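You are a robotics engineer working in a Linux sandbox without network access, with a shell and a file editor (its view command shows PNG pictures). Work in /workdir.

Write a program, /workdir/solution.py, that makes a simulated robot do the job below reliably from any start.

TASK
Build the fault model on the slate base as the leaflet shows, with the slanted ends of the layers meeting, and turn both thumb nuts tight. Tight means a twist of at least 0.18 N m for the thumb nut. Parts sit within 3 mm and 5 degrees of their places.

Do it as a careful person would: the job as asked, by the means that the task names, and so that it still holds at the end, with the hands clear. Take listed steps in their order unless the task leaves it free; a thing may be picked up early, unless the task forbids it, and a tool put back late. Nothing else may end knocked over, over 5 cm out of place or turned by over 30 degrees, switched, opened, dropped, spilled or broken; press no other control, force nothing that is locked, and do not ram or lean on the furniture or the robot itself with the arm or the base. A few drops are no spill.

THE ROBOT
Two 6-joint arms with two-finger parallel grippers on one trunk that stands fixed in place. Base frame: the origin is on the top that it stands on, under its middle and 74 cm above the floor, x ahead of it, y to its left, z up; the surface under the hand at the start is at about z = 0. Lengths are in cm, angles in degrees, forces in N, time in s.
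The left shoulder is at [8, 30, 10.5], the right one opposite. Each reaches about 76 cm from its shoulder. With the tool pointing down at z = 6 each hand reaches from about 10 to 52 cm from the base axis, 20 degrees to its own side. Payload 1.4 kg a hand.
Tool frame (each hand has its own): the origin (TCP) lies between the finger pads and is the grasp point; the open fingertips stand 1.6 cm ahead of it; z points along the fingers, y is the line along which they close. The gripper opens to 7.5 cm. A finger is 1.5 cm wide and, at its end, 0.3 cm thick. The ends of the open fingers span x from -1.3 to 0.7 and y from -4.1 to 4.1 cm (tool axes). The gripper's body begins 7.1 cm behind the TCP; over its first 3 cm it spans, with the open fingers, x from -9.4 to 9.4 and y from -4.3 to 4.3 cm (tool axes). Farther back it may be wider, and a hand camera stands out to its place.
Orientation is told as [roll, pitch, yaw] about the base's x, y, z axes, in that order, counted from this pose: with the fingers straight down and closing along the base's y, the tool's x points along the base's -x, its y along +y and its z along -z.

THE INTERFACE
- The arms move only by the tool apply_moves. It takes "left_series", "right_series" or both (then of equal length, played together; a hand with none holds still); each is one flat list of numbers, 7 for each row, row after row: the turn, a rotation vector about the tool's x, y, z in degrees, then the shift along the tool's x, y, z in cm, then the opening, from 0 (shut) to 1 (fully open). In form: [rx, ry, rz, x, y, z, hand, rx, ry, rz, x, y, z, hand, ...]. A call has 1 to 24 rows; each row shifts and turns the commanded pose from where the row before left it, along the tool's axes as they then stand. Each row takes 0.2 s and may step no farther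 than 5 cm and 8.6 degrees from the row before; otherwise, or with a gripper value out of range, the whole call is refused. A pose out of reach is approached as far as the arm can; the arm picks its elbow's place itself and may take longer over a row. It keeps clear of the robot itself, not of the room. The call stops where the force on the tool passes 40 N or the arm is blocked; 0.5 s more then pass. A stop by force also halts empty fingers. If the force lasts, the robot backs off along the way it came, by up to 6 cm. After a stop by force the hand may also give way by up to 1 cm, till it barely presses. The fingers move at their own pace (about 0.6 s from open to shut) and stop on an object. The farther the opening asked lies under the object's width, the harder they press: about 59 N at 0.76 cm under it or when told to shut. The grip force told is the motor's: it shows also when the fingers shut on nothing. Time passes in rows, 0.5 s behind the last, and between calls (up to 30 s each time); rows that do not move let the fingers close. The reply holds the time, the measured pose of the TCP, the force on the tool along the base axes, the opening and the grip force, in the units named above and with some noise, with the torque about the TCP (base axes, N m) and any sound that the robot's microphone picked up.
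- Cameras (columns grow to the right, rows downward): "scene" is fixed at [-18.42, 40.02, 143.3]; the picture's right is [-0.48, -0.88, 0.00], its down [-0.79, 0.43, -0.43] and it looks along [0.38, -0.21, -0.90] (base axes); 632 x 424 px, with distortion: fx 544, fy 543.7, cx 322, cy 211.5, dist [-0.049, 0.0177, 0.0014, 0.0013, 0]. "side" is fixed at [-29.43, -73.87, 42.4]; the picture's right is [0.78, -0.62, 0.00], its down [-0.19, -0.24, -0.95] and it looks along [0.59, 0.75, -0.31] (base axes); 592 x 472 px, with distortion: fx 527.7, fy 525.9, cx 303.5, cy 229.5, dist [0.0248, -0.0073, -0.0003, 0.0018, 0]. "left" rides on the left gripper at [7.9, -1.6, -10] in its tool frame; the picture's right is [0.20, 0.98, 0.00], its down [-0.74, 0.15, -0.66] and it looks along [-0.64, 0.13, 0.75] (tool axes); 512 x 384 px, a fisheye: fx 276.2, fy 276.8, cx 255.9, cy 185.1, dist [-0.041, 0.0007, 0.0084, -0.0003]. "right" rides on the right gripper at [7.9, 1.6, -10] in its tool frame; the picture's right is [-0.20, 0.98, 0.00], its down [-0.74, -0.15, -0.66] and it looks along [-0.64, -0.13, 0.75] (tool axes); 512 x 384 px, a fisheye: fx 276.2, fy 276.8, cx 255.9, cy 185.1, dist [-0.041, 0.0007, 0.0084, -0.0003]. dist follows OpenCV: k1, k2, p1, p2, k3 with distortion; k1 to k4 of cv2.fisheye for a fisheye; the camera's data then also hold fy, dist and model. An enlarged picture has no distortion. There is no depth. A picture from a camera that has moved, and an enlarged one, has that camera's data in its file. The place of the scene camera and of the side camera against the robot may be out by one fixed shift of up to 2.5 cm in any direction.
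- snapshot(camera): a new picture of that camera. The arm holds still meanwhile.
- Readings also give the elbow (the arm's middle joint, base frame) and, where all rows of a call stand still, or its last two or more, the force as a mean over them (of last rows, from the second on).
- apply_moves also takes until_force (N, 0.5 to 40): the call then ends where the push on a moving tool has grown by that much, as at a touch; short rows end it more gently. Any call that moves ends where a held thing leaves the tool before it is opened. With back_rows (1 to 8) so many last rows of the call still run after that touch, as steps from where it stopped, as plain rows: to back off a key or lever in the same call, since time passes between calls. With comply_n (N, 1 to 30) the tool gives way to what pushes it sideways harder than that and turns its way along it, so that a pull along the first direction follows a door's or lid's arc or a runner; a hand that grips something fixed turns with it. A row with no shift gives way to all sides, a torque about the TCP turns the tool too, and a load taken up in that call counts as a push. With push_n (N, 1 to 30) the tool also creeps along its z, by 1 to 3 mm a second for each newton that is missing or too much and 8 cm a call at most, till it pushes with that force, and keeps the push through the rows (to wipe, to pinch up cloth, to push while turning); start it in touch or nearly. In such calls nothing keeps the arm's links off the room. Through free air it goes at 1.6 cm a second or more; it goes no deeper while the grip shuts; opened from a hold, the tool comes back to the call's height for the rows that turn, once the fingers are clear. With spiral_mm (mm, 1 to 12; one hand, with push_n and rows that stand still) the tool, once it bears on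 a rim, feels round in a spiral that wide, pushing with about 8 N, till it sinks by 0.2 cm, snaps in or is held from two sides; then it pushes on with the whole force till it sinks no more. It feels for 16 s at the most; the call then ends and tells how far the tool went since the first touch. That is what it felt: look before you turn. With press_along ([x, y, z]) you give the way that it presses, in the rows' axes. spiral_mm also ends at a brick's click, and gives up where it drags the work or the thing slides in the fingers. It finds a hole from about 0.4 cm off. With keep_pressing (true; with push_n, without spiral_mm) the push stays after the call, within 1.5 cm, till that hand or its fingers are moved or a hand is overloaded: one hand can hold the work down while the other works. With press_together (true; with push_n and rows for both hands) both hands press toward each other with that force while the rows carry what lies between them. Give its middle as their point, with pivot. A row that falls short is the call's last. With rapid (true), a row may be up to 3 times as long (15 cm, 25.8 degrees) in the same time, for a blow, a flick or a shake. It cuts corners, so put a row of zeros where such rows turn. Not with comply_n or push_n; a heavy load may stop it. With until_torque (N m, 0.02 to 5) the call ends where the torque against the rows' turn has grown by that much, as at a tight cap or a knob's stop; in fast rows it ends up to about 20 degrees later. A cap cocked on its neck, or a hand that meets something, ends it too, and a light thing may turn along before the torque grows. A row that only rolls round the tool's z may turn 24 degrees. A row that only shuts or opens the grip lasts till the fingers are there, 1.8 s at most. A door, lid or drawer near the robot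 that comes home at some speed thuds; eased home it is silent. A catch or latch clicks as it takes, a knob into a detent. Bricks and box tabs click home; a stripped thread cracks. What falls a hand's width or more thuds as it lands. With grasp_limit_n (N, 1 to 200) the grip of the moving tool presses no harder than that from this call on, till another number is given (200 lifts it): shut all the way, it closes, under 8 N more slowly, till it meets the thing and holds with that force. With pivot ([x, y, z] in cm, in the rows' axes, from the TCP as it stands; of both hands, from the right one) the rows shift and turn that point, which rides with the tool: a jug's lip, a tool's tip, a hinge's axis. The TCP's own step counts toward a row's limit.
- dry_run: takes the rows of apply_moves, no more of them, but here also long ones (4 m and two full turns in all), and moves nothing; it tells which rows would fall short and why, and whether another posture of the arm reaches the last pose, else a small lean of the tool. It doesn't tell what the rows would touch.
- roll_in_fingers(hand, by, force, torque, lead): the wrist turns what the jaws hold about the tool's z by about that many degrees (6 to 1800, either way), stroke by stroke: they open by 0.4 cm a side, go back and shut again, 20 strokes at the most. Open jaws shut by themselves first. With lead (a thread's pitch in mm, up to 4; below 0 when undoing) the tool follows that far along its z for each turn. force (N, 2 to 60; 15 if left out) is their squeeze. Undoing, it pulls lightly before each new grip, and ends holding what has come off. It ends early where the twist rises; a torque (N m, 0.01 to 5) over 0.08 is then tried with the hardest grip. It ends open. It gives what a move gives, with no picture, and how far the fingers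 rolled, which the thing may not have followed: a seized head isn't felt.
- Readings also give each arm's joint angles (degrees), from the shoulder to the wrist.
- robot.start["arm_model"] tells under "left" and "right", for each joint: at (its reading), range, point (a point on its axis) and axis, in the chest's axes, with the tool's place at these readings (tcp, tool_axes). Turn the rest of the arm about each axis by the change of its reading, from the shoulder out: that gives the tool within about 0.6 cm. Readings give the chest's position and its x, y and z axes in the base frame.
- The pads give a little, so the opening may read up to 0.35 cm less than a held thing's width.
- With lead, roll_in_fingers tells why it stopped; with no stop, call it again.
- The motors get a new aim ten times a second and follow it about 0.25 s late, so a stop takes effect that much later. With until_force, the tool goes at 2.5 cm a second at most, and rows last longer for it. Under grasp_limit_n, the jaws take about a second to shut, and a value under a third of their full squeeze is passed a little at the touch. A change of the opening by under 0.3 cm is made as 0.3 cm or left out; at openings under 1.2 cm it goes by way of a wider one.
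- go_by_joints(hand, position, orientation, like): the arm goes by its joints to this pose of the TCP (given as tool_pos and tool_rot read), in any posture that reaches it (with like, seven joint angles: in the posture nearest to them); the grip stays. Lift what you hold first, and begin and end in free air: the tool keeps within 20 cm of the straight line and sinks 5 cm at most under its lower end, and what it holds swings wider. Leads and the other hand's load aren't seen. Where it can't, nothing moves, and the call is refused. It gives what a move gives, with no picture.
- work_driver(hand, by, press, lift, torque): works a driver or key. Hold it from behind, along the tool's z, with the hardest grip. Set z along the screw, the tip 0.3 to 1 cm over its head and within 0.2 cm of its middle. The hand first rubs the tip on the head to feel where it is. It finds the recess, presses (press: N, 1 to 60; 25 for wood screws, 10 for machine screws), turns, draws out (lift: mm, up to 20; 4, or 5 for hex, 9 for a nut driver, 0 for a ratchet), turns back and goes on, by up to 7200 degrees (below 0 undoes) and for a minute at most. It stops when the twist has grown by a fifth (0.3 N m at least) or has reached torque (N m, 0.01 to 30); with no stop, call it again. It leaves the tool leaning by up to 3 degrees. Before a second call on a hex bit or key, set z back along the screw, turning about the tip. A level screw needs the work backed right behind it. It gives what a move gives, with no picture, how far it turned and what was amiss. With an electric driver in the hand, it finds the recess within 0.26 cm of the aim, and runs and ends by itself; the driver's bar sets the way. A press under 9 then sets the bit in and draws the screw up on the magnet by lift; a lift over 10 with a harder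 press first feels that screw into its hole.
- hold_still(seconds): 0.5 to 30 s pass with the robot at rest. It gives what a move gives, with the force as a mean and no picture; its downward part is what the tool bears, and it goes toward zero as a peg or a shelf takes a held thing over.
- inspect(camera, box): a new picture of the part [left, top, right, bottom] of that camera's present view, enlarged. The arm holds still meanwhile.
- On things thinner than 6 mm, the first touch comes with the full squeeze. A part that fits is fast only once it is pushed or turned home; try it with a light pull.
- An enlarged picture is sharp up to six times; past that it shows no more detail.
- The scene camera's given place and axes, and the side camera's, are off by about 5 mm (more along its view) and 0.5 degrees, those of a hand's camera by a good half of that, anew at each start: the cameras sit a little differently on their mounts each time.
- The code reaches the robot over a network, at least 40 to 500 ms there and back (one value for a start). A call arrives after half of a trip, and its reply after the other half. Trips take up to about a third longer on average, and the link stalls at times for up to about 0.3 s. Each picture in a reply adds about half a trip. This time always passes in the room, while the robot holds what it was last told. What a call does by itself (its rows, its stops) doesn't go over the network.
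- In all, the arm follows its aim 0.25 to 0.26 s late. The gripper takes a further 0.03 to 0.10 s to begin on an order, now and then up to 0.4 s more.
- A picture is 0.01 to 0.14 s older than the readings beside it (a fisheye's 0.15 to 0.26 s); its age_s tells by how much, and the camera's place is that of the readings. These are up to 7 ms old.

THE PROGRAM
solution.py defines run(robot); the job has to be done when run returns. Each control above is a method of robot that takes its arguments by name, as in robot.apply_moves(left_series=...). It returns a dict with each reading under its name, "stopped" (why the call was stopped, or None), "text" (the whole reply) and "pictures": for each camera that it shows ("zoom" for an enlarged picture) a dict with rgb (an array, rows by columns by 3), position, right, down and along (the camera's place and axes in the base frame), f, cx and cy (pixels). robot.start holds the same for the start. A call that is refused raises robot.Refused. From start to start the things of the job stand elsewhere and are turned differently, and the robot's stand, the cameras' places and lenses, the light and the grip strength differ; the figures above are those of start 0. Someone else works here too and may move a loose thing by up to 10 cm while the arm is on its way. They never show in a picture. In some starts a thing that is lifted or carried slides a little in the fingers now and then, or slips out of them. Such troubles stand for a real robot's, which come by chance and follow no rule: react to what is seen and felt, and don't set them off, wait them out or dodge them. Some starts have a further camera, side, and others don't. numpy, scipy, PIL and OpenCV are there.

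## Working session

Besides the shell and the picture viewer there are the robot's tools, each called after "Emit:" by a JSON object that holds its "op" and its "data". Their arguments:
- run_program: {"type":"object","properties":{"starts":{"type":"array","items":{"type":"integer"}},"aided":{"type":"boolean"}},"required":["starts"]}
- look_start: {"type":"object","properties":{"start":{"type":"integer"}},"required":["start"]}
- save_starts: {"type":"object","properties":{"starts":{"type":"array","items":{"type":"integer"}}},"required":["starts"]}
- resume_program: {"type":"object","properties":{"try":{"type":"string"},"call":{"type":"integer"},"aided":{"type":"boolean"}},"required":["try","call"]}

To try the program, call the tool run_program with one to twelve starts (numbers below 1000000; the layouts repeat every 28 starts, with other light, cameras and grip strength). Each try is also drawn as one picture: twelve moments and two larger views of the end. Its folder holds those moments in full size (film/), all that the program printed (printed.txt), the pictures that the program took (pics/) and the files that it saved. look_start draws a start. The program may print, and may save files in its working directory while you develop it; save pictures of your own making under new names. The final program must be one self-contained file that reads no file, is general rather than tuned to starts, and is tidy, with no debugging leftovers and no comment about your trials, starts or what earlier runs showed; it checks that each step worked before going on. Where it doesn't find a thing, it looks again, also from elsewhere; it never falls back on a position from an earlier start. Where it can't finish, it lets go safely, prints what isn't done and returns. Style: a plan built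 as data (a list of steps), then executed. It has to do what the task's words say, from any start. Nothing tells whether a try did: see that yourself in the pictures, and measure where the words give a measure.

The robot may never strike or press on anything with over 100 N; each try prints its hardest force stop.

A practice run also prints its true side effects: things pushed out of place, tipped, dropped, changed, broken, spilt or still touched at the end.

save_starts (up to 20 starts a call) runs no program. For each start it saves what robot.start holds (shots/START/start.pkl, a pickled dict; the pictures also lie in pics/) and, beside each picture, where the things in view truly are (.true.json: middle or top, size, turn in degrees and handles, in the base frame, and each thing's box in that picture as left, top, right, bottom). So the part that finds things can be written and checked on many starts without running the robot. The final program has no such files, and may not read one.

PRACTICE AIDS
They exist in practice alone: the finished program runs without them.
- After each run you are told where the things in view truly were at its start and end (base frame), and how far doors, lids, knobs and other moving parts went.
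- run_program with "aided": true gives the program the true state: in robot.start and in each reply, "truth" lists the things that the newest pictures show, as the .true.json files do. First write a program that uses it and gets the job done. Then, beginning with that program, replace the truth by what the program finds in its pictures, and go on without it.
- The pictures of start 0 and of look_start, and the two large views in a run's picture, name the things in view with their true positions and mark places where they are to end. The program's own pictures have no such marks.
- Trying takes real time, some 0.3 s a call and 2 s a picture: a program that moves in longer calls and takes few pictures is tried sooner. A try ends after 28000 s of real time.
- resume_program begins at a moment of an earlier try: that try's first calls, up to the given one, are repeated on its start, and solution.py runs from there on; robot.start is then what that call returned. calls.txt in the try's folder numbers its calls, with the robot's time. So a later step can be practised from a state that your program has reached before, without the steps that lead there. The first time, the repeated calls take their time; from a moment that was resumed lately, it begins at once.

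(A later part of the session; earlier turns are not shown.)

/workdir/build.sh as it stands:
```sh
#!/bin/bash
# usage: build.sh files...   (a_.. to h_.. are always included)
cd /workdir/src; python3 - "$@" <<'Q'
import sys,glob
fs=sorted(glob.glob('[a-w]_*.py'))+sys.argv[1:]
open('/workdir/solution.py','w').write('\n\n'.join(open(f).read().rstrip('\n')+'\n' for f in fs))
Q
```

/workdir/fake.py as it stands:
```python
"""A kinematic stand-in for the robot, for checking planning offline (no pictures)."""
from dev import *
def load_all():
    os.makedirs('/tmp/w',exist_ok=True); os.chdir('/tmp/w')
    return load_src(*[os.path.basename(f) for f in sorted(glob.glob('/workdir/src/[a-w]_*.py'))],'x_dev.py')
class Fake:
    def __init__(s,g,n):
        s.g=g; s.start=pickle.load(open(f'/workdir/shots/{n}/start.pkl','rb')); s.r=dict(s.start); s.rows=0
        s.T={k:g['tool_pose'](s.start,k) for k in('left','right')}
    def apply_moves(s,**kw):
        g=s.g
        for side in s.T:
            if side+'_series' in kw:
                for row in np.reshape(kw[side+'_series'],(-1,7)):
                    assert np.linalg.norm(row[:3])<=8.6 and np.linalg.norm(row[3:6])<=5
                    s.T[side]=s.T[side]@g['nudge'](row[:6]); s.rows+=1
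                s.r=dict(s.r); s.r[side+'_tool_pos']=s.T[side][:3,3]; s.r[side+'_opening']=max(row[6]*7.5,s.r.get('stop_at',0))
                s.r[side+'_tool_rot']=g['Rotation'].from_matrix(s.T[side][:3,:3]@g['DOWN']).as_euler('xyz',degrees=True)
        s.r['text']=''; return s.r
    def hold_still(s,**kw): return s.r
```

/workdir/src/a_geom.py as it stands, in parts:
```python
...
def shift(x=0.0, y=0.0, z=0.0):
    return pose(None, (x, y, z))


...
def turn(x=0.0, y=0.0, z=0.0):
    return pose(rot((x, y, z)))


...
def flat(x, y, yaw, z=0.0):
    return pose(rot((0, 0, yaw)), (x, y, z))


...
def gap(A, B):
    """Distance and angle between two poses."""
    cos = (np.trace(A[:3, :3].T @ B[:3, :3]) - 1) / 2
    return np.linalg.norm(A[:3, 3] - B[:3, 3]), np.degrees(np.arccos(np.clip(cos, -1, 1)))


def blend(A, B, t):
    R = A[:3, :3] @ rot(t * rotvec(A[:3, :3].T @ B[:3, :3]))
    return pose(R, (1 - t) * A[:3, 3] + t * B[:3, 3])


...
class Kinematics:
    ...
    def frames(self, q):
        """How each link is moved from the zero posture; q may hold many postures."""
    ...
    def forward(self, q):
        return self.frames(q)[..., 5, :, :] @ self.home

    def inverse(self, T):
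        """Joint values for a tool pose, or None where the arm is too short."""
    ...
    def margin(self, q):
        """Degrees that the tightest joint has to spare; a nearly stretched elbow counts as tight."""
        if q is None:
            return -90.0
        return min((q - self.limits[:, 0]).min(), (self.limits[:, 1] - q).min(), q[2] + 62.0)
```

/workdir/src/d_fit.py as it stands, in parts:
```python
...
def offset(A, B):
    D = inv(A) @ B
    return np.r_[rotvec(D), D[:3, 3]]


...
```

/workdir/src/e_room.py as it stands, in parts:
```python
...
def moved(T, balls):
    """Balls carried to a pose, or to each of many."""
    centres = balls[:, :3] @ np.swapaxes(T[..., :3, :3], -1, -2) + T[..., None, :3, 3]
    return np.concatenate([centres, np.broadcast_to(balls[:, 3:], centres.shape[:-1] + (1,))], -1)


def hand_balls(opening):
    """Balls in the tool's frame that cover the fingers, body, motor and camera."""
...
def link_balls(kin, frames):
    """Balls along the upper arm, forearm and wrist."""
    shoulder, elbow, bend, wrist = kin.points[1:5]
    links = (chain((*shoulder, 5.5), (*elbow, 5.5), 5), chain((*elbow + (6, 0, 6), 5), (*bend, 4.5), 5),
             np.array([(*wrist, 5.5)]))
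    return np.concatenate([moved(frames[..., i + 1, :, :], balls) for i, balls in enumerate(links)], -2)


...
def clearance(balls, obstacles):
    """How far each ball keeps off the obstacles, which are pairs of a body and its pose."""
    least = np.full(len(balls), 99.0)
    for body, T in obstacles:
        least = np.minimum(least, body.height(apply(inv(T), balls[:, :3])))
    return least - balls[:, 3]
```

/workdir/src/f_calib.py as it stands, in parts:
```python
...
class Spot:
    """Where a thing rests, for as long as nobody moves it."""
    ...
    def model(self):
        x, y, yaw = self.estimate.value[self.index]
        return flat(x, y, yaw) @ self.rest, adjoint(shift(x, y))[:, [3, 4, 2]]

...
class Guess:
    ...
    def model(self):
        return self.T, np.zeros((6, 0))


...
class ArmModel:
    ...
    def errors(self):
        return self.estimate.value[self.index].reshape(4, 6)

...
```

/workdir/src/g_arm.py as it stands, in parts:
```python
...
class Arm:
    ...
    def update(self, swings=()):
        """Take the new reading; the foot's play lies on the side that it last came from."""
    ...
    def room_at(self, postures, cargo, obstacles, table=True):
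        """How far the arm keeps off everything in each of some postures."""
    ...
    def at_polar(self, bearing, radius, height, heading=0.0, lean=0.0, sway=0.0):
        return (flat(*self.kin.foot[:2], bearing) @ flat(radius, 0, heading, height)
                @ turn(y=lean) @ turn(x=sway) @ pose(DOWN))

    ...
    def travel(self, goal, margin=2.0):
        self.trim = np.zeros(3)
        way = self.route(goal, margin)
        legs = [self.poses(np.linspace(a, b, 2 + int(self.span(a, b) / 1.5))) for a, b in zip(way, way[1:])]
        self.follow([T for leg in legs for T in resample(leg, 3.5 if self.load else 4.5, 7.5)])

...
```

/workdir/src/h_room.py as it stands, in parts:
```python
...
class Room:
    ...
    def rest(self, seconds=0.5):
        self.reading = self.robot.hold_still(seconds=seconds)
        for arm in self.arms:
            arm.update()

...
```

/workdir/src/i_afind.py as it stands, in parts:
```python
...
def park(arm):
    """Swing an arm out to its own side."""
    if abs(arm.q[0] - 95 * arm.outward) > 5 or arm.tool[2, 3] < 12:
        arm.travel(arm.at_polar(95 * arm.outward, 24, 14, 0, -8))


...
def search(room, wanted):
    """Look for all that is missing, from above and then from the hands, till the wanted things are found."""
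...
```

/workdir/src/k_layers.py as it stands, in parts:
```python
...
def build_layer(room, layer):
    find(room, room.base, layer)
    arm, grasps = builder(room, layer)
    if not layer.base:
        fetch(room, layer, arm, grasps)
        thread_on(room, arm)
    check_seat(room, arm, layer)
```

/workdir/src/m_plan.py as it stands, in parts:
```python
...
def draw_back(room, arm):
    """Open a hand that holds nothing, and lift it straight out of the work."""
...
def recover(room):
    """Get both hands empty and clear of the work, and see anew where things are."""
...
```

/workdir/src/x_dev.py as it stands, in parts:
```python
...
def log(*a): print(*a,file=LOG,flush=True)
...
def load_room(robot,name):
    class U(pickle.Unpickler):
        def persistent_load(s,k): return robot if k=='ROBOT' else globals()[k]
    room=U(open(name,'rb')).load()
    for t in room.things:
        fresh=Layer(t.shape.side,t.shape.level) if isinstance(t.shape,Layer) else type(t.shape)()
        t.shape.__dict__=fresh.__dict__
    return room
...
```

```bash
cd /workdir; for d in runs/020_*; do echo $d; grep -E "TROUBLE|NOT SEATED|Error|label|missing|!!" $d/log.txt | cut -c1-200 | head -30; grep "==" $d/log.txt | tail -1; done
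```

```text
runs/020_start109
   missing []
== read the base's label 0 103.6 real 123
   label [(1, -0.1), (-1, 0.88), (-1, 0.77), (-1, 0.76), (-1, 0.75), (-1, 0.8), (-1, 0.62), (-1, 0.61), (-1, 0.74), (-1, 0.44), (-1, 0.85), (-1, 0.77), (-1, 0.72)]
TROUBLE 114.6 the left pink layer is not where it was
   missing []
   !! 155.7 left out of reach []
TROUBLE 155.7 the left arm was stopped: out of reach
   missing []
   !! 175.1 left out of reach []
TROUBLE 175.1 the left arm was stopped: out of reach
   missing []
   !! 194.9 left out of reach []
TROUBLE 194.9 the left arm was stopped: out of reach
   missing []
   !! 214.6 left out of reach []
TROUBLE 214.6 the left arm was stopped: out of reach
   missing []
== let go 0 215.7 real 215
runs/020_start32
   missing ['right black layer', 'thumb nut']
== read the base's label 0 107.6 real 130
   label [(-1, 0.19), (-1, 0.37), (-1, 0.57), (-1, 0.63), (-1, 0.71), (-1, 0.75), (-1, 0.59), (1, 0.49), (-1, 0.54), (-1, 0.6), (-1, 0.57), (-1, 0.57), (-1, 0.64), (-1, 0.61)]
   missing ['right black layer', 'thumb nut']
   missing []
   !! 227.5 left stopped in row 4 (left hand): the held thing left the tool; the commanded pose is now the measured one ['stopped in row 4 (left hand): the held thing left the tool; the commanded pose
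TROUBLE 227.5 the left arm was stopped: stopped in row 4 (left hand): the held thing left the tool; the commanded pose is now the measured one
   missing []
   !! 413.5 left stopped in row 4 (left hand): the held thing left the tool; the commanded pose is now the measured one ['stopped in row 4 (left hand): the held thing left the tool; the commanded pose
TROUBLE 413.5 the left arm was stopped: stopped in row 4 (left hand): the held thing left the tool; the commanded pose is now the measured one
   missing []
   !! 572.7 left stopped in row 4 (left hand): the held thing left the tool; the commanded pose is now the measured one ['stopped in row 4 (left hand): the held thing left the tool; the commanded pose
TROUBLE 572.7 the left arm was stopped: stopped in row 4 (left hand): the held thing left the tool; the commanded pose is now the measured one
   missing ['right black layer']
   missing ['right black layer']
   missing ['right black layer']
   missing []
   !! 632.2 right out of reach []
TROUBLE 632.2 the right arm was stopped: out of reach
   missing []
   !! 653.5 right out of reach []
TROUBLE 653.5 the right arm was stopped: out of reach
   missing []
   !! 674.1 right out of reach []
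TROUBLE 674.1 the right arm was stopped: out of reach
   missing []
   !! 695.1 right out of reach []
TROUBLE 695.1 the right arm was stopped: out of reach
   missing []
== let go 0 696.1 real 834
runs/020_start38
   missing []
== read the base's label 0 123.8 real 127
   label [(1, -0.04), (-1, 0.58), (-1, 0.62), (-1, 0.66), (-1, 0.61), (-1, 0.61), (-1, 0.44), (-1, 0.45), (-1, 0.62), (-1, 0.59), (-1, 0.58), (-1, 0.66), (-1, 0.61)]
   !! 1150.2 right stopped in row 22 (right hand): the torque grew by the amount asked; the commanded pose is now the measured one ['stopped in row 22 (right hand): the torque grew by the amount asked
   !! 1160.9 right stopped in row 3 (right hand): the torque grew by the amount asked; the commanded pose is now the measured one ['stopped in row 3 (right hand): the torque grew by the amount asked; 
   !! 1367.5 right stopped in row 21 (right hand): the torque grew by the amount asked; the commanded pose is now the measured one ['stopped in row 21 (right hand): the torque grew by the amount asked
== take the hands clear 0 1375.8 real 2160
runs/020_start49
   missing ['left green layer', 'right cream layer', 'thumb nut']
== read the base's label 0 99.2 real 121
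   label [(1, 0.02), (-1, -0.1), (-1, -0.08), (-1, -0.11), (-1, -0.1), (-1, -0.1), (-1, -0.07), (-1, -0.14), (-1, -0.09), (-1, -0.1), (-1, -0.02), (-1, -0.07), (-1, -0.05)]
   missing ['left green layer', 'right cream layer', 'thumb nut']
   missing ['left green layer']
   missing ['left green layer']
   missing ['left green layer']
   missing ['left green layer']
   missing ['left green layer']
   missing ['left green layer']
   missing []
   !! 904.0 right out of reach []
TROUBLE 904.0 the right arm was stopped: out of reach
   missing []
   !! 915.2 right out of reach []
TROUBLE 915.2 the right arm was stopped: out of reach
   missing []
   !! 929.3 right out of reach []
TROUBLE 929.3 the right arm was stopped: out of reach
   missing []
   !! 943.5 right out of reach []
TROUBLE 943.5 the right arm was stopped: out of reach
   missing []
   !! 957.8 right out of reach []
TROUBLE 957.8 the right arm was stopped: out of reach
   missing []
== let go 0 958.9 real 1209
```

```bash
cd /workdir && grep -v "  fit " runs/020_start109/log.txt | tail -48 | head -24| cut -c1-220; grep -n -E "114|115|155" runs/020_start109/calls.txt; grep -v "  fit " runs/020_start49/log.txt | grep -A12 "screw the left thumb nut tight 0" | cut -c1-200; grep -v "  fit " runs/020_start32/log.txt | grep -B12 "TROUBLE 632" | cut -c1-200
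```

```text
    candidate green layer 1.0 [ 43.2 -23.2] -70
    identify left green layer 0.66/0.015 0.95/0.116 0.51/-0.057 0.65/-0.059
    candidate yellow layer 0.99 [43.2 -6.4] -80
    identify right yellow layer 0.96/0.077 0.79/0.061
    candidate thumb nut 1.0 [42.  4.] 0
    identify thumb nut 0.93/0.484 0.93/0.484
    candidate thumb nut 0.87 [23.5 13. ] 0
    identify thumb nut 0.95/0.499 0.95/0.499
   missing []
saved room01.pkl t 35.0
== get to know the left arm 0 35.0 real 54
saved room02.pkl t 64.5
== get to know the right arm 0 64.5 real 83
saved room03.pkl t 103.6
== read the base's label 0 103.6 real 123
   label [(1, -0.1), (-1, 0.88), (-1, 0.77), (-1, 0.76), (-1, 0.75), (-1, 0.8), (-1, 0.62), (-1, 0.61), (-1, 0.74), (-1, 0.44), (-1, 0.85), (-1, 0.77), (-1, 0.72)]
saved room04.pkl t 104.6
== find the parts 0 104.6 real 124
saved room05.pkl t 105.7
== put the left pink layer on its rods 0 105.7 real 125
TROUBLE 114.6 the left pink layer is not where it was
saved room06.pkl t 116.0
== put the left pink layer on its rods 1 116.0 real 133
    candidate pink layer 0.99 [18.4 12.8] 60
74:74 114.6 s hold_still
75:75 114.7 s snapshot
103:103 155.7 s apply_moves
114:114 175.1 s apply_moves
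115:115 176.1 s hold_still
== screw the left thumb nut tight 0 893.4 real 1168
   !! 904.0 right out of reach []
TROUBLE 904.0 the right arm was stopped: out of reach
saved room18.pkl t 905.1
== screw the left thumb nut tight 1 905.1 real 1174
   missing []
   !! 915.2 right out of reach []
TROUBLE 915.2 the right arm was stopped: out of reach
saved room19.pkl t 916.2
== screw the left thumb nut tight 2 916.2 real 1182
   missing []
   !! 929.3 right out of reach []
TROUBLE 929.3 the right arm was stopped: out of reach
    candidate black layer 0.45 [ 33.6 -54.4] 0
    identify right black layer 0.28/-0.043 0.27/-0.041
   missing ['right black layer']
    candidate black layer 0.54 [ 3.2 12.8] 60
    identify right black layer 0.38/-0.024 0.34/-0.066
   missing ['right black layer']
    candidate black layer 0.93 [10.4 52. ] -10
    identify right black layer 0.77/0.063 0.95/0.070
   missing []
  bring right black layer left final [10.77 52.38  0.65] 174 -> [18.57 24.2 ] -161
   in hand [ 0.22  0.06  0.21  0.05 -0.03 -0.12] opening 4.51
   !! 632.2 right out of reach []
TROUBLE 632.2 the right arm was stopped: out of reach
```

```bash
cd /workdir && sed -n 92,104p runs/020_start109/calls.txt; grep "saved\|bring\|in hand" runs/020_start109/log.txt | tail -12; cat > src/x_exp9.py <<'E'
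def run(robot):
    room=load_room(robot,'/workdir/runs/020_start109/room07.pkl'); room.rest()
    orig=robot.apply_moves
    class P:
        def __getattr__(s,k): return getattr(robot,k)
        def apply_moves(s,**kw):
            d=robot.dry_run(**{k:v for k,v in kw.items() if k.endswith('series')})
            r=orig(**kw)
            if 'out of reach' in r['text']: log('DRY',d['text']); log('REAL',r['text'])
            return r
    room.robot=P()
    try:
        recover(room); build_layer(room,room.layers[0])
    except Exception: log(traceback.format_exc())
    a=room.arms[0]; log(a.q,a.kin.limits.T,a.model.errors(),a.tool)
E
./build.sh x_dev.py x_exp9.py
```

```text
92 139.6 s apply_moves
93 141.0 s apply_moves
94 141.7 s apply_moves
95 142.7 s apply_moves
96 144.1 s apply_moves
97 149.6 s apply_moves
98 151.3 s apply_moves
99 152.4 s hold_still
100 152.4 s snapshot
101 154.2 s apply_moves
102 154.9 s apply_moves
103 155.7 s apply_moves
104 156.8 s hold_still
saved room01.pkl t 35.0
saved room02.pkl t 64.5
saved room03.pkl t 103.6
saved room04.pkl t 104.6
saved room05.pkl t 105.7
saved room06.pkl t 116.0
  bring left pink layer left final [18.85 13.89  1.2 ] -119 -> [17.11 20.36] -144
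   in hand [-0.31  0.18 -0.1  -0.03 -0.04  0.01] opening 4.56
saved room07.pkl t 156.8
saved room08.pkl t 176.1
saved room09.pkl t 196.0
saved room10.pkl t 215.7
```

Emit:
{"op": "resume_program", "data": {"try": "020_start109", "call": 104}}

```text
start 109: the program ran to its end; ended at 178 s after 19 calls; force stops 0; side effects: none; picture: runs/021_start109/film.png
truly, at the start (base frame, cm): slate base middle [30.3, -6.8, 6.7], turned -83.0 degrees; pink layer middle [22.9, 22.7, 1.2], turned 62.0 degrees; red layer middle [34.2, -41.2, 0.8], turned 20.0 degrees; black layer middle [35.6, 25.4, 0.7], turned -61.0 degrees; blue layer middle [43.7, -55.6, 0.8], turned 53.0 degrees; cream layer middle [5.0, 12.4, 1.0], turned -168.0 degrees; green layer middle [44.5, -24.1, 0.7], turned -69.0 degrees; red layer middle [16.5, -19.7, 0.8], turned 31.0 degrees; black layer middle [52.4, 25.6, 0.7], turned 134.0 degrees; blue layer middle [53.1, -40.4, 0.8], turned -170.0 degrees; cream layer middle [22.0, 39.5, 1.0], turned -139.0 degrees; yellow layer middle [45.0, -7.8, 1.2], turned -83.0 degrees; green layer middle [14.9, -0.9, 0.7], turned 18.0 degrees; thumb nut middle [25.0, 11.9, 0.7], turned 30.0 degrees; thumb nut middle [43.5, 2.9, 0.7], turned -33.0 degrees; leaflet middle [60.1, -5.9, 13.3], turned -83.0 degrees
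truly, at the end (base frame, cm): slate base middle [30.3, -6.8, 6.7], turned -83.0 degrees; pink layer middle [18.8, 20.5, 1.2], turned 36.0 degrees; red layer middle [34.2, -41.2, 0.8], turned 20.0 degrees; black layer middle [35.6, 25.4, 0.7], turned -61.0 degrees; blue layer middle [43.7, -55.6, 0.8], turned 53.0 degrees; cream layer middle [5.0, 12.4, 1.0], turned -168.0 degrees; green layer middle [44.5, -24.1, 0.7], turned -69.0 degrees; red layer middle [16.5, -19.7, 0.8], turned 31.0 degrees; black layer middle [52.4, 25.6, 0.7], turned 134.0 degrees; blue layer middle [53.1, -40.4, 0.8], turned -170.0 degrees; cream layer middle [22.0, 39.5, 1.0], turned -139.0 degrees; yellow layer middle [45.0, -7.8, 1.2], turned -83.0 degrees; green layer middle [14.9, -0.9, 0.7], turned 18.0 degrees; thumb nut middle [25.0, 11.9, 0.7], turned 30.0 degrees; thumb nut middle [43.5, 2.9, 0.7], turned -33.0 degrees
```

```bash
cd /workdir && grep -v "  fit " runs/021*/log.txt | cut -c1-900
```

```text
   missing []
DRY left hand would fall short: row 1 (row 1: the arm would meet the robot's body; short by 0.5 cm and 0.0 degrees; no clear posture reaches the last pose from here; it does with the tool turned by [-9.0, 12.0, 0.0] degrees about the base axes)
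REAL time_s: 177.5
left_tool_pos: [15.04, 17.39, 2.95]
left_tool_rot: [-1.7, -30.5, 37.6]
left_force: [-0.3, -1.1, 0.2]
left_wrist_torque: [0.01, 0.03, 0.0]
left_opening: 7.18
left_gripper_force: 0.1
left_joint angles: [71.5, -19.2, 0.0, 142.9, 65.4, 119.3, 111.0]
left_elbow: [3.89, 36.31, 35.39]
left hand out of reach, approached as far as the arm can: row 1 (row 1: the arm would meet the robot's body; short by 0.5 cm and 0.0 degrees)
right_tool_pos: [4.0, -54.85, 14.69]
right_tool_rot: [0.1, -10.8, -94.0]
right_force: [-0.6, 0.8, 0.1]
right_wrist_torque: [0.0, 0.02, -0.03]
right_opening: 7.49
right_gripper_force: 0.0
right_joint angles: [-94.6, -5.1, 0.0, 103.6, 70.7, 89.8, -0.6]
right_elbow: [6.0, -29.6, 36.82]
left joints allow a turn about the tool's z of: [100.0, 0.0]
chest position: [0.02, 0.0, 10.5]
chest axes: [[1.0, 0.0, 0.0], [0.0, 1.0, 0.0], [0.0, 0.0, 1.0]]
   !! 177.5 left out of reach []
Traceback (most recent call last):
  File "solution.py", line 2230, in run
    recover(room); build_layer(room,room.layers[0])
                   ~~~~~~~~~~~^^^^^^^^^^^^^^^^^^^^^
  File "solution.py", line 1884, in build_layer
    fetch(room, layer, arm, grasps)
    ~~~~~^^^^^^^^^^^^^^^^^^^^^^^^^^
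  File "solution.py", line 1738, in fetch
    return pick(room, arm, thing, grasp, aperture)
  File "solution.py", line 1622, in pick
    arm.line(low)
    ~~~~~~~~^^^^^
  File "solution.py", line 1157, in line
    self.follow(resample([blend(start, goal, k / n) for k in range(n + 1)], step, 3 * step))
    ~~~~~~~~~~~^^^^^^^^^^^^^^^^^^^^^^^^^^^^^^^^^^^^^^^^^^^^^^^^^^^^^^^^^^^^^^^^^^^^^^^^^^^^^
  File "solution.py", line 1144, in follow
    raise Trouble("the %s arm was stopped: %s" % (self.side, stopped))
<run_path>.Trouble: the left arm was stopped: out of reach

[-71.51 -19.15  52.91 -24.65  29.28 111.03] [[-173.  -88.  -88. -178.  -88. -118.]
 [ 148.  118.   85.   -2.   88.  118.]] [[ 0.1  -0.13  0.42 -0.11 -0.99 -1.14]
 [-0.13  0.03  0.06  0.35  0.9   0.99]
 [ 0.34 -0.75  0.02 -0.53  0.5   0.05]
 [ 0.19  0.06 -0.05  0.24  0.39 -0.26]] [[-0.69 -0.59  0.41 14.14]
 [-0.51  0.81  0.29 18.21]
 [-0.51 -0.01 -0.86  2.7 ]
 [ 0.    0.    0.    1.  ]]
```

```bash
cd /workdir && cat > src/x_exp10.py <<'E'
import re
def run(robot):
    room=Room(robot); look_round_=[draw_back(room,a) for a in room.arms]
    room.base.spot=Spot(room.estimate,flat(45,0,90),1,1); room.leaflet.spot=Spot(room.estimate,flat(70,0,-90),1,1)
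    for a in room.arms: park(a)
    out=[]; rng=np.random.default_rng(int(abs(robot.start['left_tool_pos'][0])*100))
    for arm in room.arms:
        arm.travel(arm.at_polar(-25*arm.outward,30,16,0,-12)); room.rest()
        n=0;t0=time.time()
        while n<350:
            def rnd(lo,hi): return arm.at_polar(rng.uniform(-100,60)*arm.outward,rng.uniform(lo,hi),rng.uniform(1.5,18),rng.uniform(-115,115),rng.uniform(-20,15),rng.uniform(-10,10))@turn(y=-rng.uniform(-20,40))
            def room_(T):
                q=arm.kin.inverse(T)
                return -9 if arm.kin.margin(q)<2 else arm.room_at([q-arm.model.errors()[0]],hand_balls(7.5),room.fixtures,False)[0]
            B=rnd(8,36)
            if not -3<room_(B)<1.5 : continue
            A=shift(*rng.normal(0,4,3))@B@turn(*rng.normal(0,6,3))
            if room_(A)<6 or A[2,3]<1.5 or gap(A,B)[0]>11: continue
            # a way to A by joints
            qs=np.linspace(arm.kin.inverse(arm.command),arm.kin.inverse(A),9)[1:]
            if arm.room_at(qs,hand_balls(7.5),room.fixtures,False).min()<4: continue
            poses=list(arm.kin.forward(qs))+[blend(A,B,t) for t in np.linspace(0,1,17)[1:]]
            if min(arm.kin.margin(arm.kin.inverse(T)) for T in poses)<1: continue
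            last=arm.command; rows=[]
            for T in poses: rows+=[*map(float,offset(last,T)),1.0]; last=T
            try: text=robot.dry_run(**{arm.side+'_series':rows})['text']
            except Exception as e: log(e); continue
            out.append((arm.side,poses,text)); n+=1
            if n<6: log(text)
        log(time.time()-t0)
        park(arm)
    pickle.dump(out,open('guard.pkl','wb'))
E
./build.sh x_dev.py x_exp10.py
```

```text
(no output)
```

Emit:
{"op": "run_program", "data": {"starts": [28], "aided": true}}

```text
start 28: the program ran to its end; ended at 236 s after 710 calls; force stops 0; side effects: none; picture: runs/022_start28/film.png
truly, at the start (base frame, cm): slate base middle [40.8, 9.0, 6.7], turned 100.0 degrees; pink layer middle [50.7, 48.9, 1.2], turned 72.0 degrees; red layer middle [28.9, -35.6, 0.8], turned -102.0 degrees; black layer middle [38.7, 55.0, 0.7], turned 155.0 degrees; blue layer middle [36.5, -14.4, 0.8], turned -37.0 degrees; cream layer middle [26.2, 29.0, 1.0], turned 100.0 degrees; green layer middle [56.9, -27.1, 0.7], turned 99.0 degrees; red layer middle [39.0, -36.7, 0.8], turned -81.0 degrees; black layer middle [27.3, 44.9, 0.7], turned 4.0 degrees; blue layer middle [10.6, -9.2, 0.8], turned -58.0 degrees; cream layer middle [19.7, 3.1, 1.0], turned 88.0 degrees; yellow layer middle [46.3, -15.7, 1.2], turned -91.0 degrees; green layer middle [43.0, 32.6, 0.7], turned 110.0 degrees; thumb nut middle [25.4, 17.1, 0.7], turned -114.0 degrees; thumb nut middle [15.4, -23.0, 0.7], turned -7.0 degrees; leaflet middle [62.7, 7.4, 13.3], turned -94.0 degrees
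truly, at the end (base frame, cm): slate base middle [40.8, 9.0, 6.7], turned 100.0 degrees; pink layer middle [50.7, 48.9, 1.2], turned 72.0 degrees; red layer middle [28.9, -35.6, 0.8], turned -102.0 degrees; black layer middle [38.7, 55.0, 0.7], turned 155.0 degrees; blue layer middle [36.5, -14.4, 0.8], turned -37.0 degrees; cream layer middle [26.2, 29.0, 1.0], turned 100.0 degrees; green layer middle [56.9, -27.1, 0.7], turned 99.0 degrees; red layer middle [39.0, -36.7, 0.8], turned -81.0 degrees; black layer middle [27.3, 44.9, 0.7], turned 4.0 degrees; blue layer middle [10.6, -9.2, 0.8], turned -58.0 degrees; cream layer middle [19.7, 3.1, 1.0], turned 88.0 degrees; yellow layer middle [46.3, -15.7, 1.2], turned -91.0 degrees; green layer middle [43.0, 32.6, 0.7], turned 110.0 degrees; thumb nut middle [25.4, 17.1, 0.7], turned -114.0 degrees; thumb nut middle [15.4, -23.0, 0.7], turned -7.0 degrees
```

```bash
cd /workdir && cut -c1-500 runs/022*/log.txt
```

```text
every row is in reach
every row is in reach
every row is in reach
every row is in reach
every row is in reach
148.96606588363647
every row is in reach
right hand would fall short: row 23, 24 (row 23: the arm would meet the robot's body; short by 0.6 cm and 0.0 degrees; no clear posture reaches the last pose from here)
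every row is in reach
every row is in reach
every row is in reach
139.91798448562622
```

```bash
cd /workdir && cat > t_guard.py <<'E'
import sys,time,re,collections; sys.path.insert(0,'/workdir')
from fake import *
g=load_all(); globals().update(g)
room=Room(Fake(g,0))
out=pickle.load(open('/workdir/runs/022_start28/guard.pkl','rb'))
C=collections.Counter(); data=[]
for side,poses,text in out:
    arm=room.arms[side=='right']
    m=re.search(r'\(row (\d+): ([^;]*); short by ([\d.]+) cm and ([\d.]+)',text)
    C[m.group(2) if m else text[:40]]+=1
    k=int(m.group(1))-1 if m else 23
    data.append((side,poses[k],poses[k-1],m.group(2) if m else None,float(m.group(3)) if m else 0,k))
print(C)
def parts(arm,T):
    q=arm.kin.inverse(T); fr=arm.kin.frames(q); links=link_balls(arm.kin,fr); hand=moved(T,hand_balls(7.5))
    mast=clearance(np.vstack([hand,links[3:]]),room.fixtures[:2]); feet=clearance(hand,room.fixtures[2:]); 
    own=np.linalg.norm(hand[:,None,:3]-links[None,:4,:3],axis=2)-hand[:,3:]-links[None,:4,3]
    return mast.min(),mast.argmin(),feet.min(),feet.argmin(),own.min(),np.vstack([hand,links[3:]])[mast.argmin(),:3]
for why in C:
    print(why); n=0
    for side,T,P,w,short,k in data:
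        if w==why and n<25:
            n+=1; p=parts(room.arms[side=='right'],T); print('  ',side[0],k,short,*[round(float(v),1) for v in p[:5]],p[5],T[:3,3])
ok=np.array([parts(room.arms[side=='right'],T)[:5] for side,T,P,w,short,k in data if w is None]); print(np.percentile(ok[:,[0,2,4]],[0,1,5,20],axis=0))
pickle.dump(data,open('/workdir/guard.pkl','wb'))
E
python3 t_guard.py
```

```text
Counter({'every row is in reach': 439, "the arm would meet the robot's body": 261})
every row is in reach
the arm would meet the robot's body
   l 22 0.6 16.1 15.0 2.6 6.0 -0.8 [14.85 16.67  5.59] [13.32 20.43  6.54]
   l 22 0.6 12.2 22.0 2.4 64.0 -0.7 [13.82 11.18  7.62] [17.31 13.28  8.6 ]
   l 20 0.4 18.4 63.0 2.8 5.0 -0.9 [15.27 20.06 12.9 ] [18.52 31.68  6.72]
   l 23 0.6 -1.1 64.0 13.1 8.0 13.8 [-0.99 -1.3  20.65] [ 9.84  2.13 13.25]
   l 23 0.4 -0.9 29.0 8.5 20.0 6.5 [ 3.09  2.28 11.41] [9.86 8.48 3.87]
   l 22 0.6 17.5 70.0 2.2 0.0 -1.2 [-1.53 24.83 34.45] [16.2  31.83 11.25]
   l 23 0.9 20.9 29.0 2.3 20.0 -1.1 [13.18 21.8  17.33] [17.49 25.54  6.92]
   l 22 0.5 19.3 64.0 2.4 6.0 -0.9 [14.95 22.63  9.61] [18.94 34.91  5.49]
   l 22 0.9 14.0 63.0 3.1 6.0 -0.5 [13.19 15.83 11.29] [18.77 26.03  4.31]
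   l 23 0.5 23.1 69.0 3.4 64.0 -1.2 [-1.98 31.68 27.51] [25.2  29.16  7.23]
   l 20 0.4 15.1 70.0 3.0 6.0 -0.4 [-7.11 24.46 31.33] [19.81 32.05  4.19]
   l 23 0.3 16.3 22.0 2.5 21.0 -0.5 [10.88 19.6   3.94] [14.94 19.15  4.87]
   l 21 0.4 16.2 70.0 4.1 0.0 -0.9 [-0.74 23.2  34.24] [14.38 38.3   6.55]
   l 18 0.6 10.0 70.0 2.7 21.0 -1.0 [-5.97 18.93 29.54] [15.99 39.29  7.17]
   l 23 0.7 -0.9 29.0 8.9 11.0 18.1 [ 0.95 -1.65 14.36] [ 9.98 -4.51  7.2 ]
   l 23 0.5 15.2 70.0 2.7 64.0 -0.8 [-6.54 24.34 31.69] [26.47 34.92  8.37]
   l 23 0.6 21.0 70.0 2.0 18.0 -1.4 [-7.65 30.81 31.75] [16.77 33.58  8.69]
   l 21 0.4 11.9 64.0 2.8 4.0 -0.8 [ 2.01 16.37 16.45] [12.92 19.42  9.  ]
   l 23 0.5 17.3 63.0 2.7 12.0 -0.8 [15.5  15.76 16.55] [18.71 24.31  6.53]
   l 22 0.5 17.9 70.0 2.6 3.0 -0.9 [-10.34  27.65  29.34] [17.95 27.76  9.67]
   l 23 0.3 14.3 70.0 1.7 64.0 -0.8 [-9.63 24.01 29.11] [18.74 24.74  6.51]
   l 23 0.5 20.8 70.0 5.7 64.0 -0.6 [-0.15 27.66 35.48] [20.38 36.58  5.71]
   l 20 0.7 6.4 70.0 2.7 20.0 -1.0 [-0.01 13.27 28.  ] [15.22 39.69  8.34]
   l 23 0.7 11.7 70.0 3.0 63.0 -3.4 [-3.31 19.59 31.54] [18.99 41.35  6.69]
   l 17 0.4 17.7 63.0 2.5 6.0 -0.8 [15.36 21.26  7.65] [17.91 33.7   2.92]
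[[-1.59 -0.06 -3.49]
 [-1.11  1.05 -3.18]
 [-0.28  1.91 -1.72]
 [ 1.03  2.96 -0.8 ]]
```

```bash
cd /workdir && cat > t_guard2.py <<'E'
import sys,time,re,collections; sys.path.insert(0,'/workdir')
from fake import *
g=load_all(); globals().update(g)
room=Room(Fake(g,0)); data=pickle.load(open('/workdir/guard.pkl','rb'))
H=hand_balls(7.5)
rows=[]
for side,T,P,w,short,k in data:
    arm=room.arms[side=='right']
    for TT,bl in ([(T,1),(P,0)] if w else [(T,0)]):
        q=arm.kin.inverse(TT); fr=arm.kin.frames(q); links=link_balls(arm.kin,fr); hand=moved(TT,H); allb=np.vstack([hand,links[3:]])
        mast=clearance(allb,room.fixtures[:2]); r=np.hypot(*(allb[:,:2]-arm.kin.foot[:2]).T)
        foot=np.hypot(r,np.maximum(0,allb[:,2]-10.5))-allb[:,3]; foot[len(H):]+=50
        sh,el=links[0,:3],links[4,:3]; t=np.clip((hand[:,:3]-sh)@(el-sh)/((el-sh)@(el-sh)),0,1); up=np.linalg.norm(hand[:,:3]-sh-t[:,None]*(el-sh),axis=1)-hand[:,3]
        rows.append((bl,w is not None,short,mast.min(),foot.min(),up.min(),mast.argmin(),foot.argmin(),up.argmin(),*allb[mast.argmin(),:3],allb[foot.argmin(),2],t[up.argmin()]))
R=np.array(rows); B=R[R[:,0]==1]; F=R[R[:,0]==0]
print('foot-limited'); b=B[(B[:,3]>4)]; print(len(b),np.percentile(b[:,4],[0,10,50,90,97,100])); print(b[np.argsort(-b[:,4])][:14,2:])
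print('mast'); b=B[(B[:,3]<=4)&(B[:,4]>8)]; print(len(b),np.percentile(b[:,3],[0,10,50,90,97,100])); print(b[np.argsort(-b[:,3])][:14,2:])
print('free',np.percentile(F[:,3:6],[0,1,3,10,30],axis=0))
E
python3 t_guard2.py
```

```text
foot-limited
223 [3.57 5.58 6.26 6.79 7.49 9.85]
[[  0.6   12.13   9.85   8.7   70.    64.    55.     0.    18.85  32.46   3.33   0.  ]
 [  0.5    7.4    9.15   7.19  17.     6.     6.     7.77  11.3    7.2   12.08   0.  ]
 [  0.3    8.81   8.69   6.73  31.     6.     6.     8.16 -10.22  16.12  12.07   0.  ]
 [  0.5    7.97   8.57   6.6    6.    20.    20.     6.16 -11.49  12.31  12.07   0.  ]
 [  0.6   21.66   8.     3.55   6.    63.    63.    15.84 -23.84  11.12  18.21   0.26]
 [  0.7    6.7    7.99   5.99  29.    12.    12.     5.6  -10.38  11.98  10.81   0.  ]
 [  0.8   11.7    7.79   5.87  29.    21.    21.     7.35  14.41  14.74  11.43   0.  ]
 [  0.5    7.11   7.34   5.46   6.    21.    21.     2.9  -12.15  10.65  11.15   0.  ]
 [  0.3   21.71   7.33   3.76  70.    64.    64.     1.48  28.08  35.99  17.54   0.23]
 [  0.5    8.59   7.29   5.36   8.    26.    26.     5.12  13.19   7.6   11.95   0.  ]
 [  0.7    9.21   7.26   5.72  14.     0.    63.     9.52 -12.6    9.23   4.8    0.28]
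 [  0.3    7.66   7.17   4.19  29.    64.    64.     5.24  10.54  15.01  17.97   0.22]
 [  0.3   20.36   7.09   4.67  29.    64.    64.    19.73  18.92   6.23  15.63   0.17]
 [  0.7   16.76   6.94   4.98  64.    21.    21.    14.87 -18.28  11.67   9.79   0.  ]]
mast
35 [-2.31 -1.42 -0.87 -0.5  -0.37 -0.34]
[[ 0.4  -0.34 18.35 16.36 14.   27.   21.   -0.52  2.15 18.74 16.22  0.13]
 [ 0.4  -0.37 19.35 14.32 31.   64.   64.   -3.46  3.14 24.32 23.62  0.43]
 [ 0.4  -0.44 30.03 23.27 14.   63.   63.   -3.99  3.36 24.41 22.11  0.63]
 [ 0.6  -0.49 22.91 18.05 21.   63.   63.   -2.18 -1.83 22.84 22.85  0.44]
 [ 0.4  -0.51 22.84 19.75  6.   64.   64.   -1.41  0.37 21.99 21.7   0.3 ]
 [ 0.7  -0.52 28.16 22.76 31.   27.   21.   -1.72 -0.4  22.98 19.55  0.52]
 [ 0.4  -0.63 11.81  9.84 22.   63.   63.    4.49  2.36  5.19 12.03  0.  ]
 [ 0.4  -0.63 17.65  9.47 29.   64.   64.    0.61  1.32 16.56 23.92  0.53]
 [ 0.5  -0.68 26.66 22.86 14.    6.    6.   -0.41 -0.78 19.15 17.56  0.37]
 [ 0.6  -0.7  21.36 17.53 21.   63.   63.   -0.38 -0.99 19.03 19.27  0.34]
 [ 0.3  -0.71 21.45 18.49 33.   20.   21.   -0.58  0.53 19.73 14.98  0.25]
 [ 0.5  -0.74 28.89 25.45 29.   21.   61.    2.92 -3.25 10.49  7.99  0.65]
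 [ 0.4  -0.74 18.07 16.96 17.   64.   64.    5.31 -0.69  4.53  4.79  0.  ]
 [ 0.6  -0.76 17.29 15.69 19.   64.   64.    5.56  0.95  5.25  6.77  0.  ]]
free [[-1.69  3.01  1.99]
 [-1.12  4.06  2.62]
 [-0.53  5.    3.46]
 [ 0.09  5.89  4.24]
 [ 8.37  6.62  4.78]]
```

```bash
cd /workdir && grep -v "  fit " runs/020_start32/log.txt | grep -B6 -A8 "TROUBLE \(227\|413\|572\)" | cut -c1-150; grep -h "in hand" runs/020_start32/log.txt; grep -h "   seat" runs/020_start{32,38,49}/log.txt;  grep -h "twin" runs/020_*/log.txt | awk '{print $2-$3}' | sort -n | head -8 | xargs
```

```text
== put the left red layer on its rods 0 174.9 real 220
  bring left red layer right final [ 33.23 -25.1    0.8 ] -28 -> [ 33.17 -20.49] 72
      twin 1.12 0.71
   in hand [-0.6  -0.17 -0.03  0.09 -0.05 -0.02] opening 4.52
      twin 1.03 0.81
   !! 227.5 left stopped in row 4 (left hand): the held thing left the tool; the commanded pose is now the measured one ['stopped in row 4 (left hand)
TROUBLE 227.5 the left arm was stopped: stopped in row 4 (left hand): the held thing left the tool; the commanded pose is now the measured one
saved room07.pkl t 228.5
== put the left red layer on its rods 1 228.5 real 268
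    candidate red layer 1.0 [ 32.8 -20.8] 70
    identify left red layer 0.95/0.094 0.71/-0.021 0.85/-0.026 0.66/-0.028
   missing []
      twin 1.03 0.81
   in hand [-0.52  0.58 -0.47 -0.22 -0.04  0.21] opening 4.52
   base local [ 0.    0.01 -0.06 -0.02 -0.02  0.07]
--
saved room10.pkl t 394.8
== put the left cream layer on its rods 0 394.8 real 490
  bring left cream layer left final [26.24 71.02  1.  ] 124 -> [30.28 50.58] 124
      twin 1.12 0.71
   in hand [-0.19 -0.32  0.04  0.03 -0.02  0.09] opening 4.56
   !! 413.5 left stopped in row 4 (left hand): the held thing left the tool; the commanded pose is now the measured one ['stopped in row 4 (left hand)
TROUBLE 413.5 the left arm was stopped: stopped in row 4 (left hand): the held thing left the tool; the commanded pose is now the measured one
saved room11.pkl t 414.6
== put the left cream layer on its rods 1 414.6 real 517
    candidate cream layer 0.99 [27.2 69.6] -60
    identify left cream layer 0.70/-0.025 0.94/0.104 0.64/-0.060 0.75/-0.068
   missing []
  bring left cream layer left final [27.33 68.84  1.  ] 125 -> [30.3  50.58] 125
      twin 1.15 0.71
   in hand [-0.41 -0.17 -0.6   0.07  0.   -0.01] opening 4.56
--
   base local [-0.09 -0.03  0.08  0.04 -0.03  0.03]
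   seat [ 0.18 -0.12 -0.07 -0.05  0.01 -0.05] 0.93 85
saved room14.pkl t 555.1
== put the right black layer on its rods 0 555.1 real 705
  bring right black layer left final [10.81 52.48  0.65] 174 -> [18.57 24.19] -161
   !! 572.7 left stopped in row 4 (left hand): the held thing left the tool; the commanded pose is now the measured one ['stopped in row 4 (left hand)
TROUBLE 572.7 the left arm was stopped: stopped in row 4 (left hand): the held thing left the tool; the commanded pose is now the measured one
saved room15.pkl t 573.8
== put the right black layer on its rods 1 573.8 real 719
    candidate black layer 0.72 [ 8.8 72. ] 0
    identify right black layer 0.28/-0.072 0.26/-0.071
    candidate black layer 0.48 [ 25.6 -55.2] 0
    identify right black layer 0.31/0.016 0.33/-0.048
    candidate black layer 0.47 [ 43.2 -74.4] 80
    identify right black layer 0.19/-0.041 0.17/-0.083
   in hand [ 0.37 -0.58  0.65  0.09 -0.01  0.01] opening 4.57
   in hand [-0.6  -0.17 -0.03  0.09 -0.05 -0.02] opening 4.52
   in hand [-0.52  0.58 -0.47 -0.22 -0.04  0.21] opening 4.52
   in hand [ 0.43 -0.16  0.1   0.15  0.06  0.04] opening 4.52
   in hand [ 0.03  0.46 -0.12 -0.16 -0.02 -0.09] opening 4.51
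   in hand [ 0.08  0.1  -0.13  0.04 -0.02 -0.11] opening 4.54
   in hand [-0.19 -0.32  0.04  0.03 -0.02  0.09] opening 4.56
   in hand [-0.41 -0.17 -0.6   0.07  0.   -0.01] opening 4.56
   in hand [ 0.16  0.27  0.01 -0.02 -0.01  0.07] opening 4.54
   in hand [-0.45  0.1  -0.03  0.05 -0.02 -0.16] opening 4.49
   in hand [-0.12  0.25  0.1  -0.2   0.01  0.05] opening 4.51
   in hand [ 0.22  0.06  0.21  0.05 -0.03 -0.12] opening 4.51
   seat [ 0.18  0.01 -0.25 -0.12 -0.04 -0.06] 0.95 97
   seat [-0.1   0.13 -0.3  -0.04 -0.01 -0.11] 0.9 86
   seat [-0.01 -0.07 -0.84 -0.09 -0.02 -0.08] 0.91 83
   seat [ 0.47  0.16 -0.29 -0.05  0.03 -0.08] 0.86 89
   seat [ 0.05 -0.07  0.14  0.02  0.03 -0.09] 0.91 88
   seat [ 0.14 -0.04 -0.48 -0.04 -0.   -0.12] 0.91 81
   seat [ 0.18 -0.12 -0.07 -0.05  0.01 -0.05] 0.93 85
   seat [-0.06  0.13 -0.29  0.01 -0.08 -0.02] 0.94 100
   seat [-0.03  0.31 -0.06 -0.04 -0.03 -0.08] 0.91 88
   seat [ 0.23  0.04 -0.33 -0.02  0.05 -0.07] 0.9 94
   seat [ 0.01 -0.01 -0.25 -0.11 -0.08 -0.06] 0.83 86
   seat [-0.01  0.11  0.61  0.01  0.   -0.02] 0.9 100
   seat [ 0.52 -0.08 -0.37 -0.07  0.01 -0.11] 0.89 86
   seat [ 0.27 -0.15 -0.11  0.03  0.07 -0.  ] 0.9 90
   seat [-0.63 -0.    0.18 -0.18  0.09 -0.12] 0.79 69
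   seat [ 0.27  0.04 -0.29 -0.01 -0.01  0.03] 0.93 107
   seat [ 0.34  0.02  0.21  0.14 -0.04  0.06] 0.95 114
   seat [-0.44  0.52  0.27 -0.07 -0.04  0.05] 0.92 108
   seat [-0.36 -0.05  0.11 -0.05 -0.05 -0.06] 0.9 102
   seat [ 0.05  0.38 -0.28 -0.13 -0.   -0.12] 0.96 100
   seat [-0.3   0.21  0.15 -0.09  0.07 -0.1 ] 0.89 88
   seat [ 0.17 -0.01 -0.02  0.01 -0.01 -0.07] 0.89 92
   seat [ 0.15 -0.01  0.01 -0.07  0.07 -0.14] 0.77 87
   seat [-0.02 -0.02  0.3   0.06  0.06 -0.13] 0.85 89
   seat [ 0.43 -0.34 -0.26  0.08  0.08 -0.14] 0.91 101
   seat [ 0.12 -0.01 -0.05 -0.09 -0.02 -0.07] 0.94 84
   seat [ 0.11 -0.02  0.1   0.03  0.04 -0.03] 0.85 93
   seat [ 0.21  0.06 -0.3  -0.04  0.06 -0.05] 0.94 91
   seat [-0.09  0.01  0.34  0.03 -0.05 -0.04] 0.94 106
   seat [ 0.11  0.39 -0.17 -0.08 -0.02 -0.02] 0.9 110
   seat [ 0.5   0.1   0.05 -0.01  0.05 -0.09] 0.88 110
0.19 0.22 0.22 0.23 0.23 0.23 0.23 0.23
```

```bash
cd /workdir && grep -v "  fit " runs/020_start38/log.txt | awk '/== screw the left/,0' | cut -c1-170 | head -120
```

```text
== screw the left thumb nut tight 0 957.0 real 1122
   in hand [-0.17 -0.19  0.    0.14  0.05  0.18] opening 2.46
   base local [-0.05  0.    0.05 -0.02 -0.03  0.04]
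   rod [ 33.09 -13.3   13.4 ] [ 33.09 -13.36  13.45] [ 33.12 -13.42  13.4 ] swing 85 -85
   feel 0.9 [-0.04  0.01  0.43] [0.1, 0.8, 2.8]
   nut at 12.95054172661825
   nut seen [ 33.02 -13.27  12.92] thought [ 33.12 -13.42   0.  ] 13.0
   stroke 1011.8 None -85 12.87 [-1.0, -2.3, -1.0] [0.04, -0.05, 0.08] 2.5 54.1
   stroke 1024.4 None -85 12.82 [2.3, -0.3, 0.7] [-0.09, 0.2, 0.08] 2.51 54.3
   stroke 1036.1 None -85 12.78 [-1.8, -1.9, -2.9] [-0.03, 0.0, 0.04] 2.45 53.5
   stroke 1047.7 None -85 12.73 [-0.3, -3.0, -3.1] [-0.02, 0.24, 0.03] 2.5 54.0
   stroke 1059.4 None -85 12.68 [0.6, 0.0, 0.5] [0.06, 0.0, 0.04] 2.5 54.3
   nut seen [ 33.03 -13.23  12.67] thought [ 33.02 -13.27  12.92] 12.683568967421824
   stroke 1073.2 None -85 12.62 [-1.9, -2.2, -3.7] [-0.09, 0.04, 0.07] 2.45 54.2
   stroke 1085.8 None -86 12.57 [0.7, -1.9, 0.1] [0.09, -0.1, 0.08] 2.5 54.1
   stroke 1097.3 None -86 12.52 [-2.0, -2.9, -5.5] [0.17, -0.14, 0.06] 2.5 53.6
   stroke 1108.8 None -86 12.48 [1.4, -0.5, -2.5] [0.0, 0.18, 0.04] 2.45 54.4
   stroke 1120.5 None -85 12.43 [2.3, -0.9, -1.4] [0.04, 0.17, 0.04] 2.5 53.6
   nut seen [ 32.98 -13.21  12.44] thought [ 33.03 -13.23  12.67] 12.432628213451984
   stroke 1136.4 None -86 12.39 [-1.5, -4.2, -2.8] [0.28, -0.12, 0.04] 2.51 53.3
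   !! 1150.2 right stopped in row 22 (right hand): the torque grew by the amount asked; the commanded pose is now the measured one ['stopped in row 22 (right hand): the t
     step -87.53933413491526 0.23
   stroke 1151.2 stopped in row 22 (right hand): the torque grew by the amount asked; the commanded pose is now the measured one -88 12.35 [1.4, -1.9, 0.3] [-0.04, 0.24, 
   !! 1160.9 right stopped in row 3 (right hand): the torque grew by the amount asked; the commanded pose is now the measured one ['stopped in row 3 (right hand): the tor
     step 75.19083500594246 0.31
     step 67.19083500594246 0.37
     step 59.19083500594246 0.43
   stroke 1163.9 stopped in row 3 (right hand): the torque grew by the amount asked; the commanded pose is now the measured one 59 12.35 [2.2, 0.5, 1.6] [0.0, -0.08, 0.43
   nut seen [ 33.09 -13.2   12.36] thought [ 32.98 -13.21  12.44] 12.399999999999999
saved room18.pkl t 1170.3
== screw the right thumb nut tight 0 1170.3 real 1640
   in hand [ 0.16  0.45  0.   -0.07 -0.02  0.03] opening 2.46
   base local [ 0.06  0.03 -0.06 -0.06  0.09  0.04]
   rod [ 33.77 -23.64  13.4 ] [ 33.75 -23.7   13.46] [ 33.76 -23.8   13.4 ] swing 85 -85
   feel 0.9 [-0.    0.01  0.48] [1.8, -0.6, 6.8]
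   nut at 12.97301643046065
   nut seen [ 33.72 -23.56  12.92] thought [ 33.76 -23.8    0.  ] 13.0
   stroke 1228.7 None -85 12.87 [-0.7, -2.8, 0.1] [0.05, 0.0, 0.02] 2.5 54.5
   stroke 1241.3 None -84 12.82 [-1.8, -1.9, -0.4] [0.03, -0.04, 0.03] 2.51 54.2
   stroke 1253.5 None -84 12.77 [-1.7, -2.4, -0.3] [0.07, 0.06, 0.05] 2.45 53.9
   stroke 1265.3 None -84 12.73 [0.2, -1.6, 0.5] [0.01, 0.02, 0.08] 2.5 54.2
   stroke 1277.0 None -85 12.68 [-1.4, -1.7, 0.2] [0.03, -0.01, 0.06] 2.51 54.2
   nut seen [ 33.73 -23.56  12.66] thought [ 33.72 -23.56  12.92] 12.683493804673214
   stroke 1292.0 None -84 12.61 [-0.5, -1.8, -1.3] [0.04, 0.18, 0.02] 2.46 54.1
   stroke 1304.0 None -84 12.56 [0.5, -2.2, -2.8] [0.17, -0.07, 0.04] 2.5 53.8
   stroke 1315.7 None -84 12.51 [-3.2, -3.7, -2.8] [0.27, -0.38, 0.05] 2.51 53.8
   stroke 1327.6 None -85 12.47 [0.1, -2.2, -1.8] [0.25, -0.17, 0.04] 2.45 53.5
   stroke 1339.2 None -84 12.42 [-0.6, -0.9, -1.0] [0.0, 0.17, 0.07] 2.5 54.2
   nut seen [ 33.71 -23.6   12.43] thought [ 33.73 -23.56  12.66] 12.421855110965568
   stroke 1355.3 None -84 12.38 [-1.0, -1.4, 0.0] [0.0, 0.14, 0.02] 2.51 53.9
   !! 1367.5 right stopped in row 21 (right hand): the torque grew by the amount asked; the commanded pose is now the measured one ['stopped in row 21 (right hand): the t
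     step -72.62424854545787 0.27
     step -80.62424854545787 0.42
   stroke 1369.6 stopped in row 21 (right hand): the torque grew by the amount asked; the commanded pose is now the measured one -81 12.35 [-3.0, -3.1, -0.6] [0.03, -0.27
   nut seen [ 33.9  -23.98  12.33] thought [ 33.71 -23.6   12.43] 12.399999999999999
saved room19.pkl t 1375.8
== take the hands clear 0 1375.8 real 2160
saved room20.pkl t 1385.8
```

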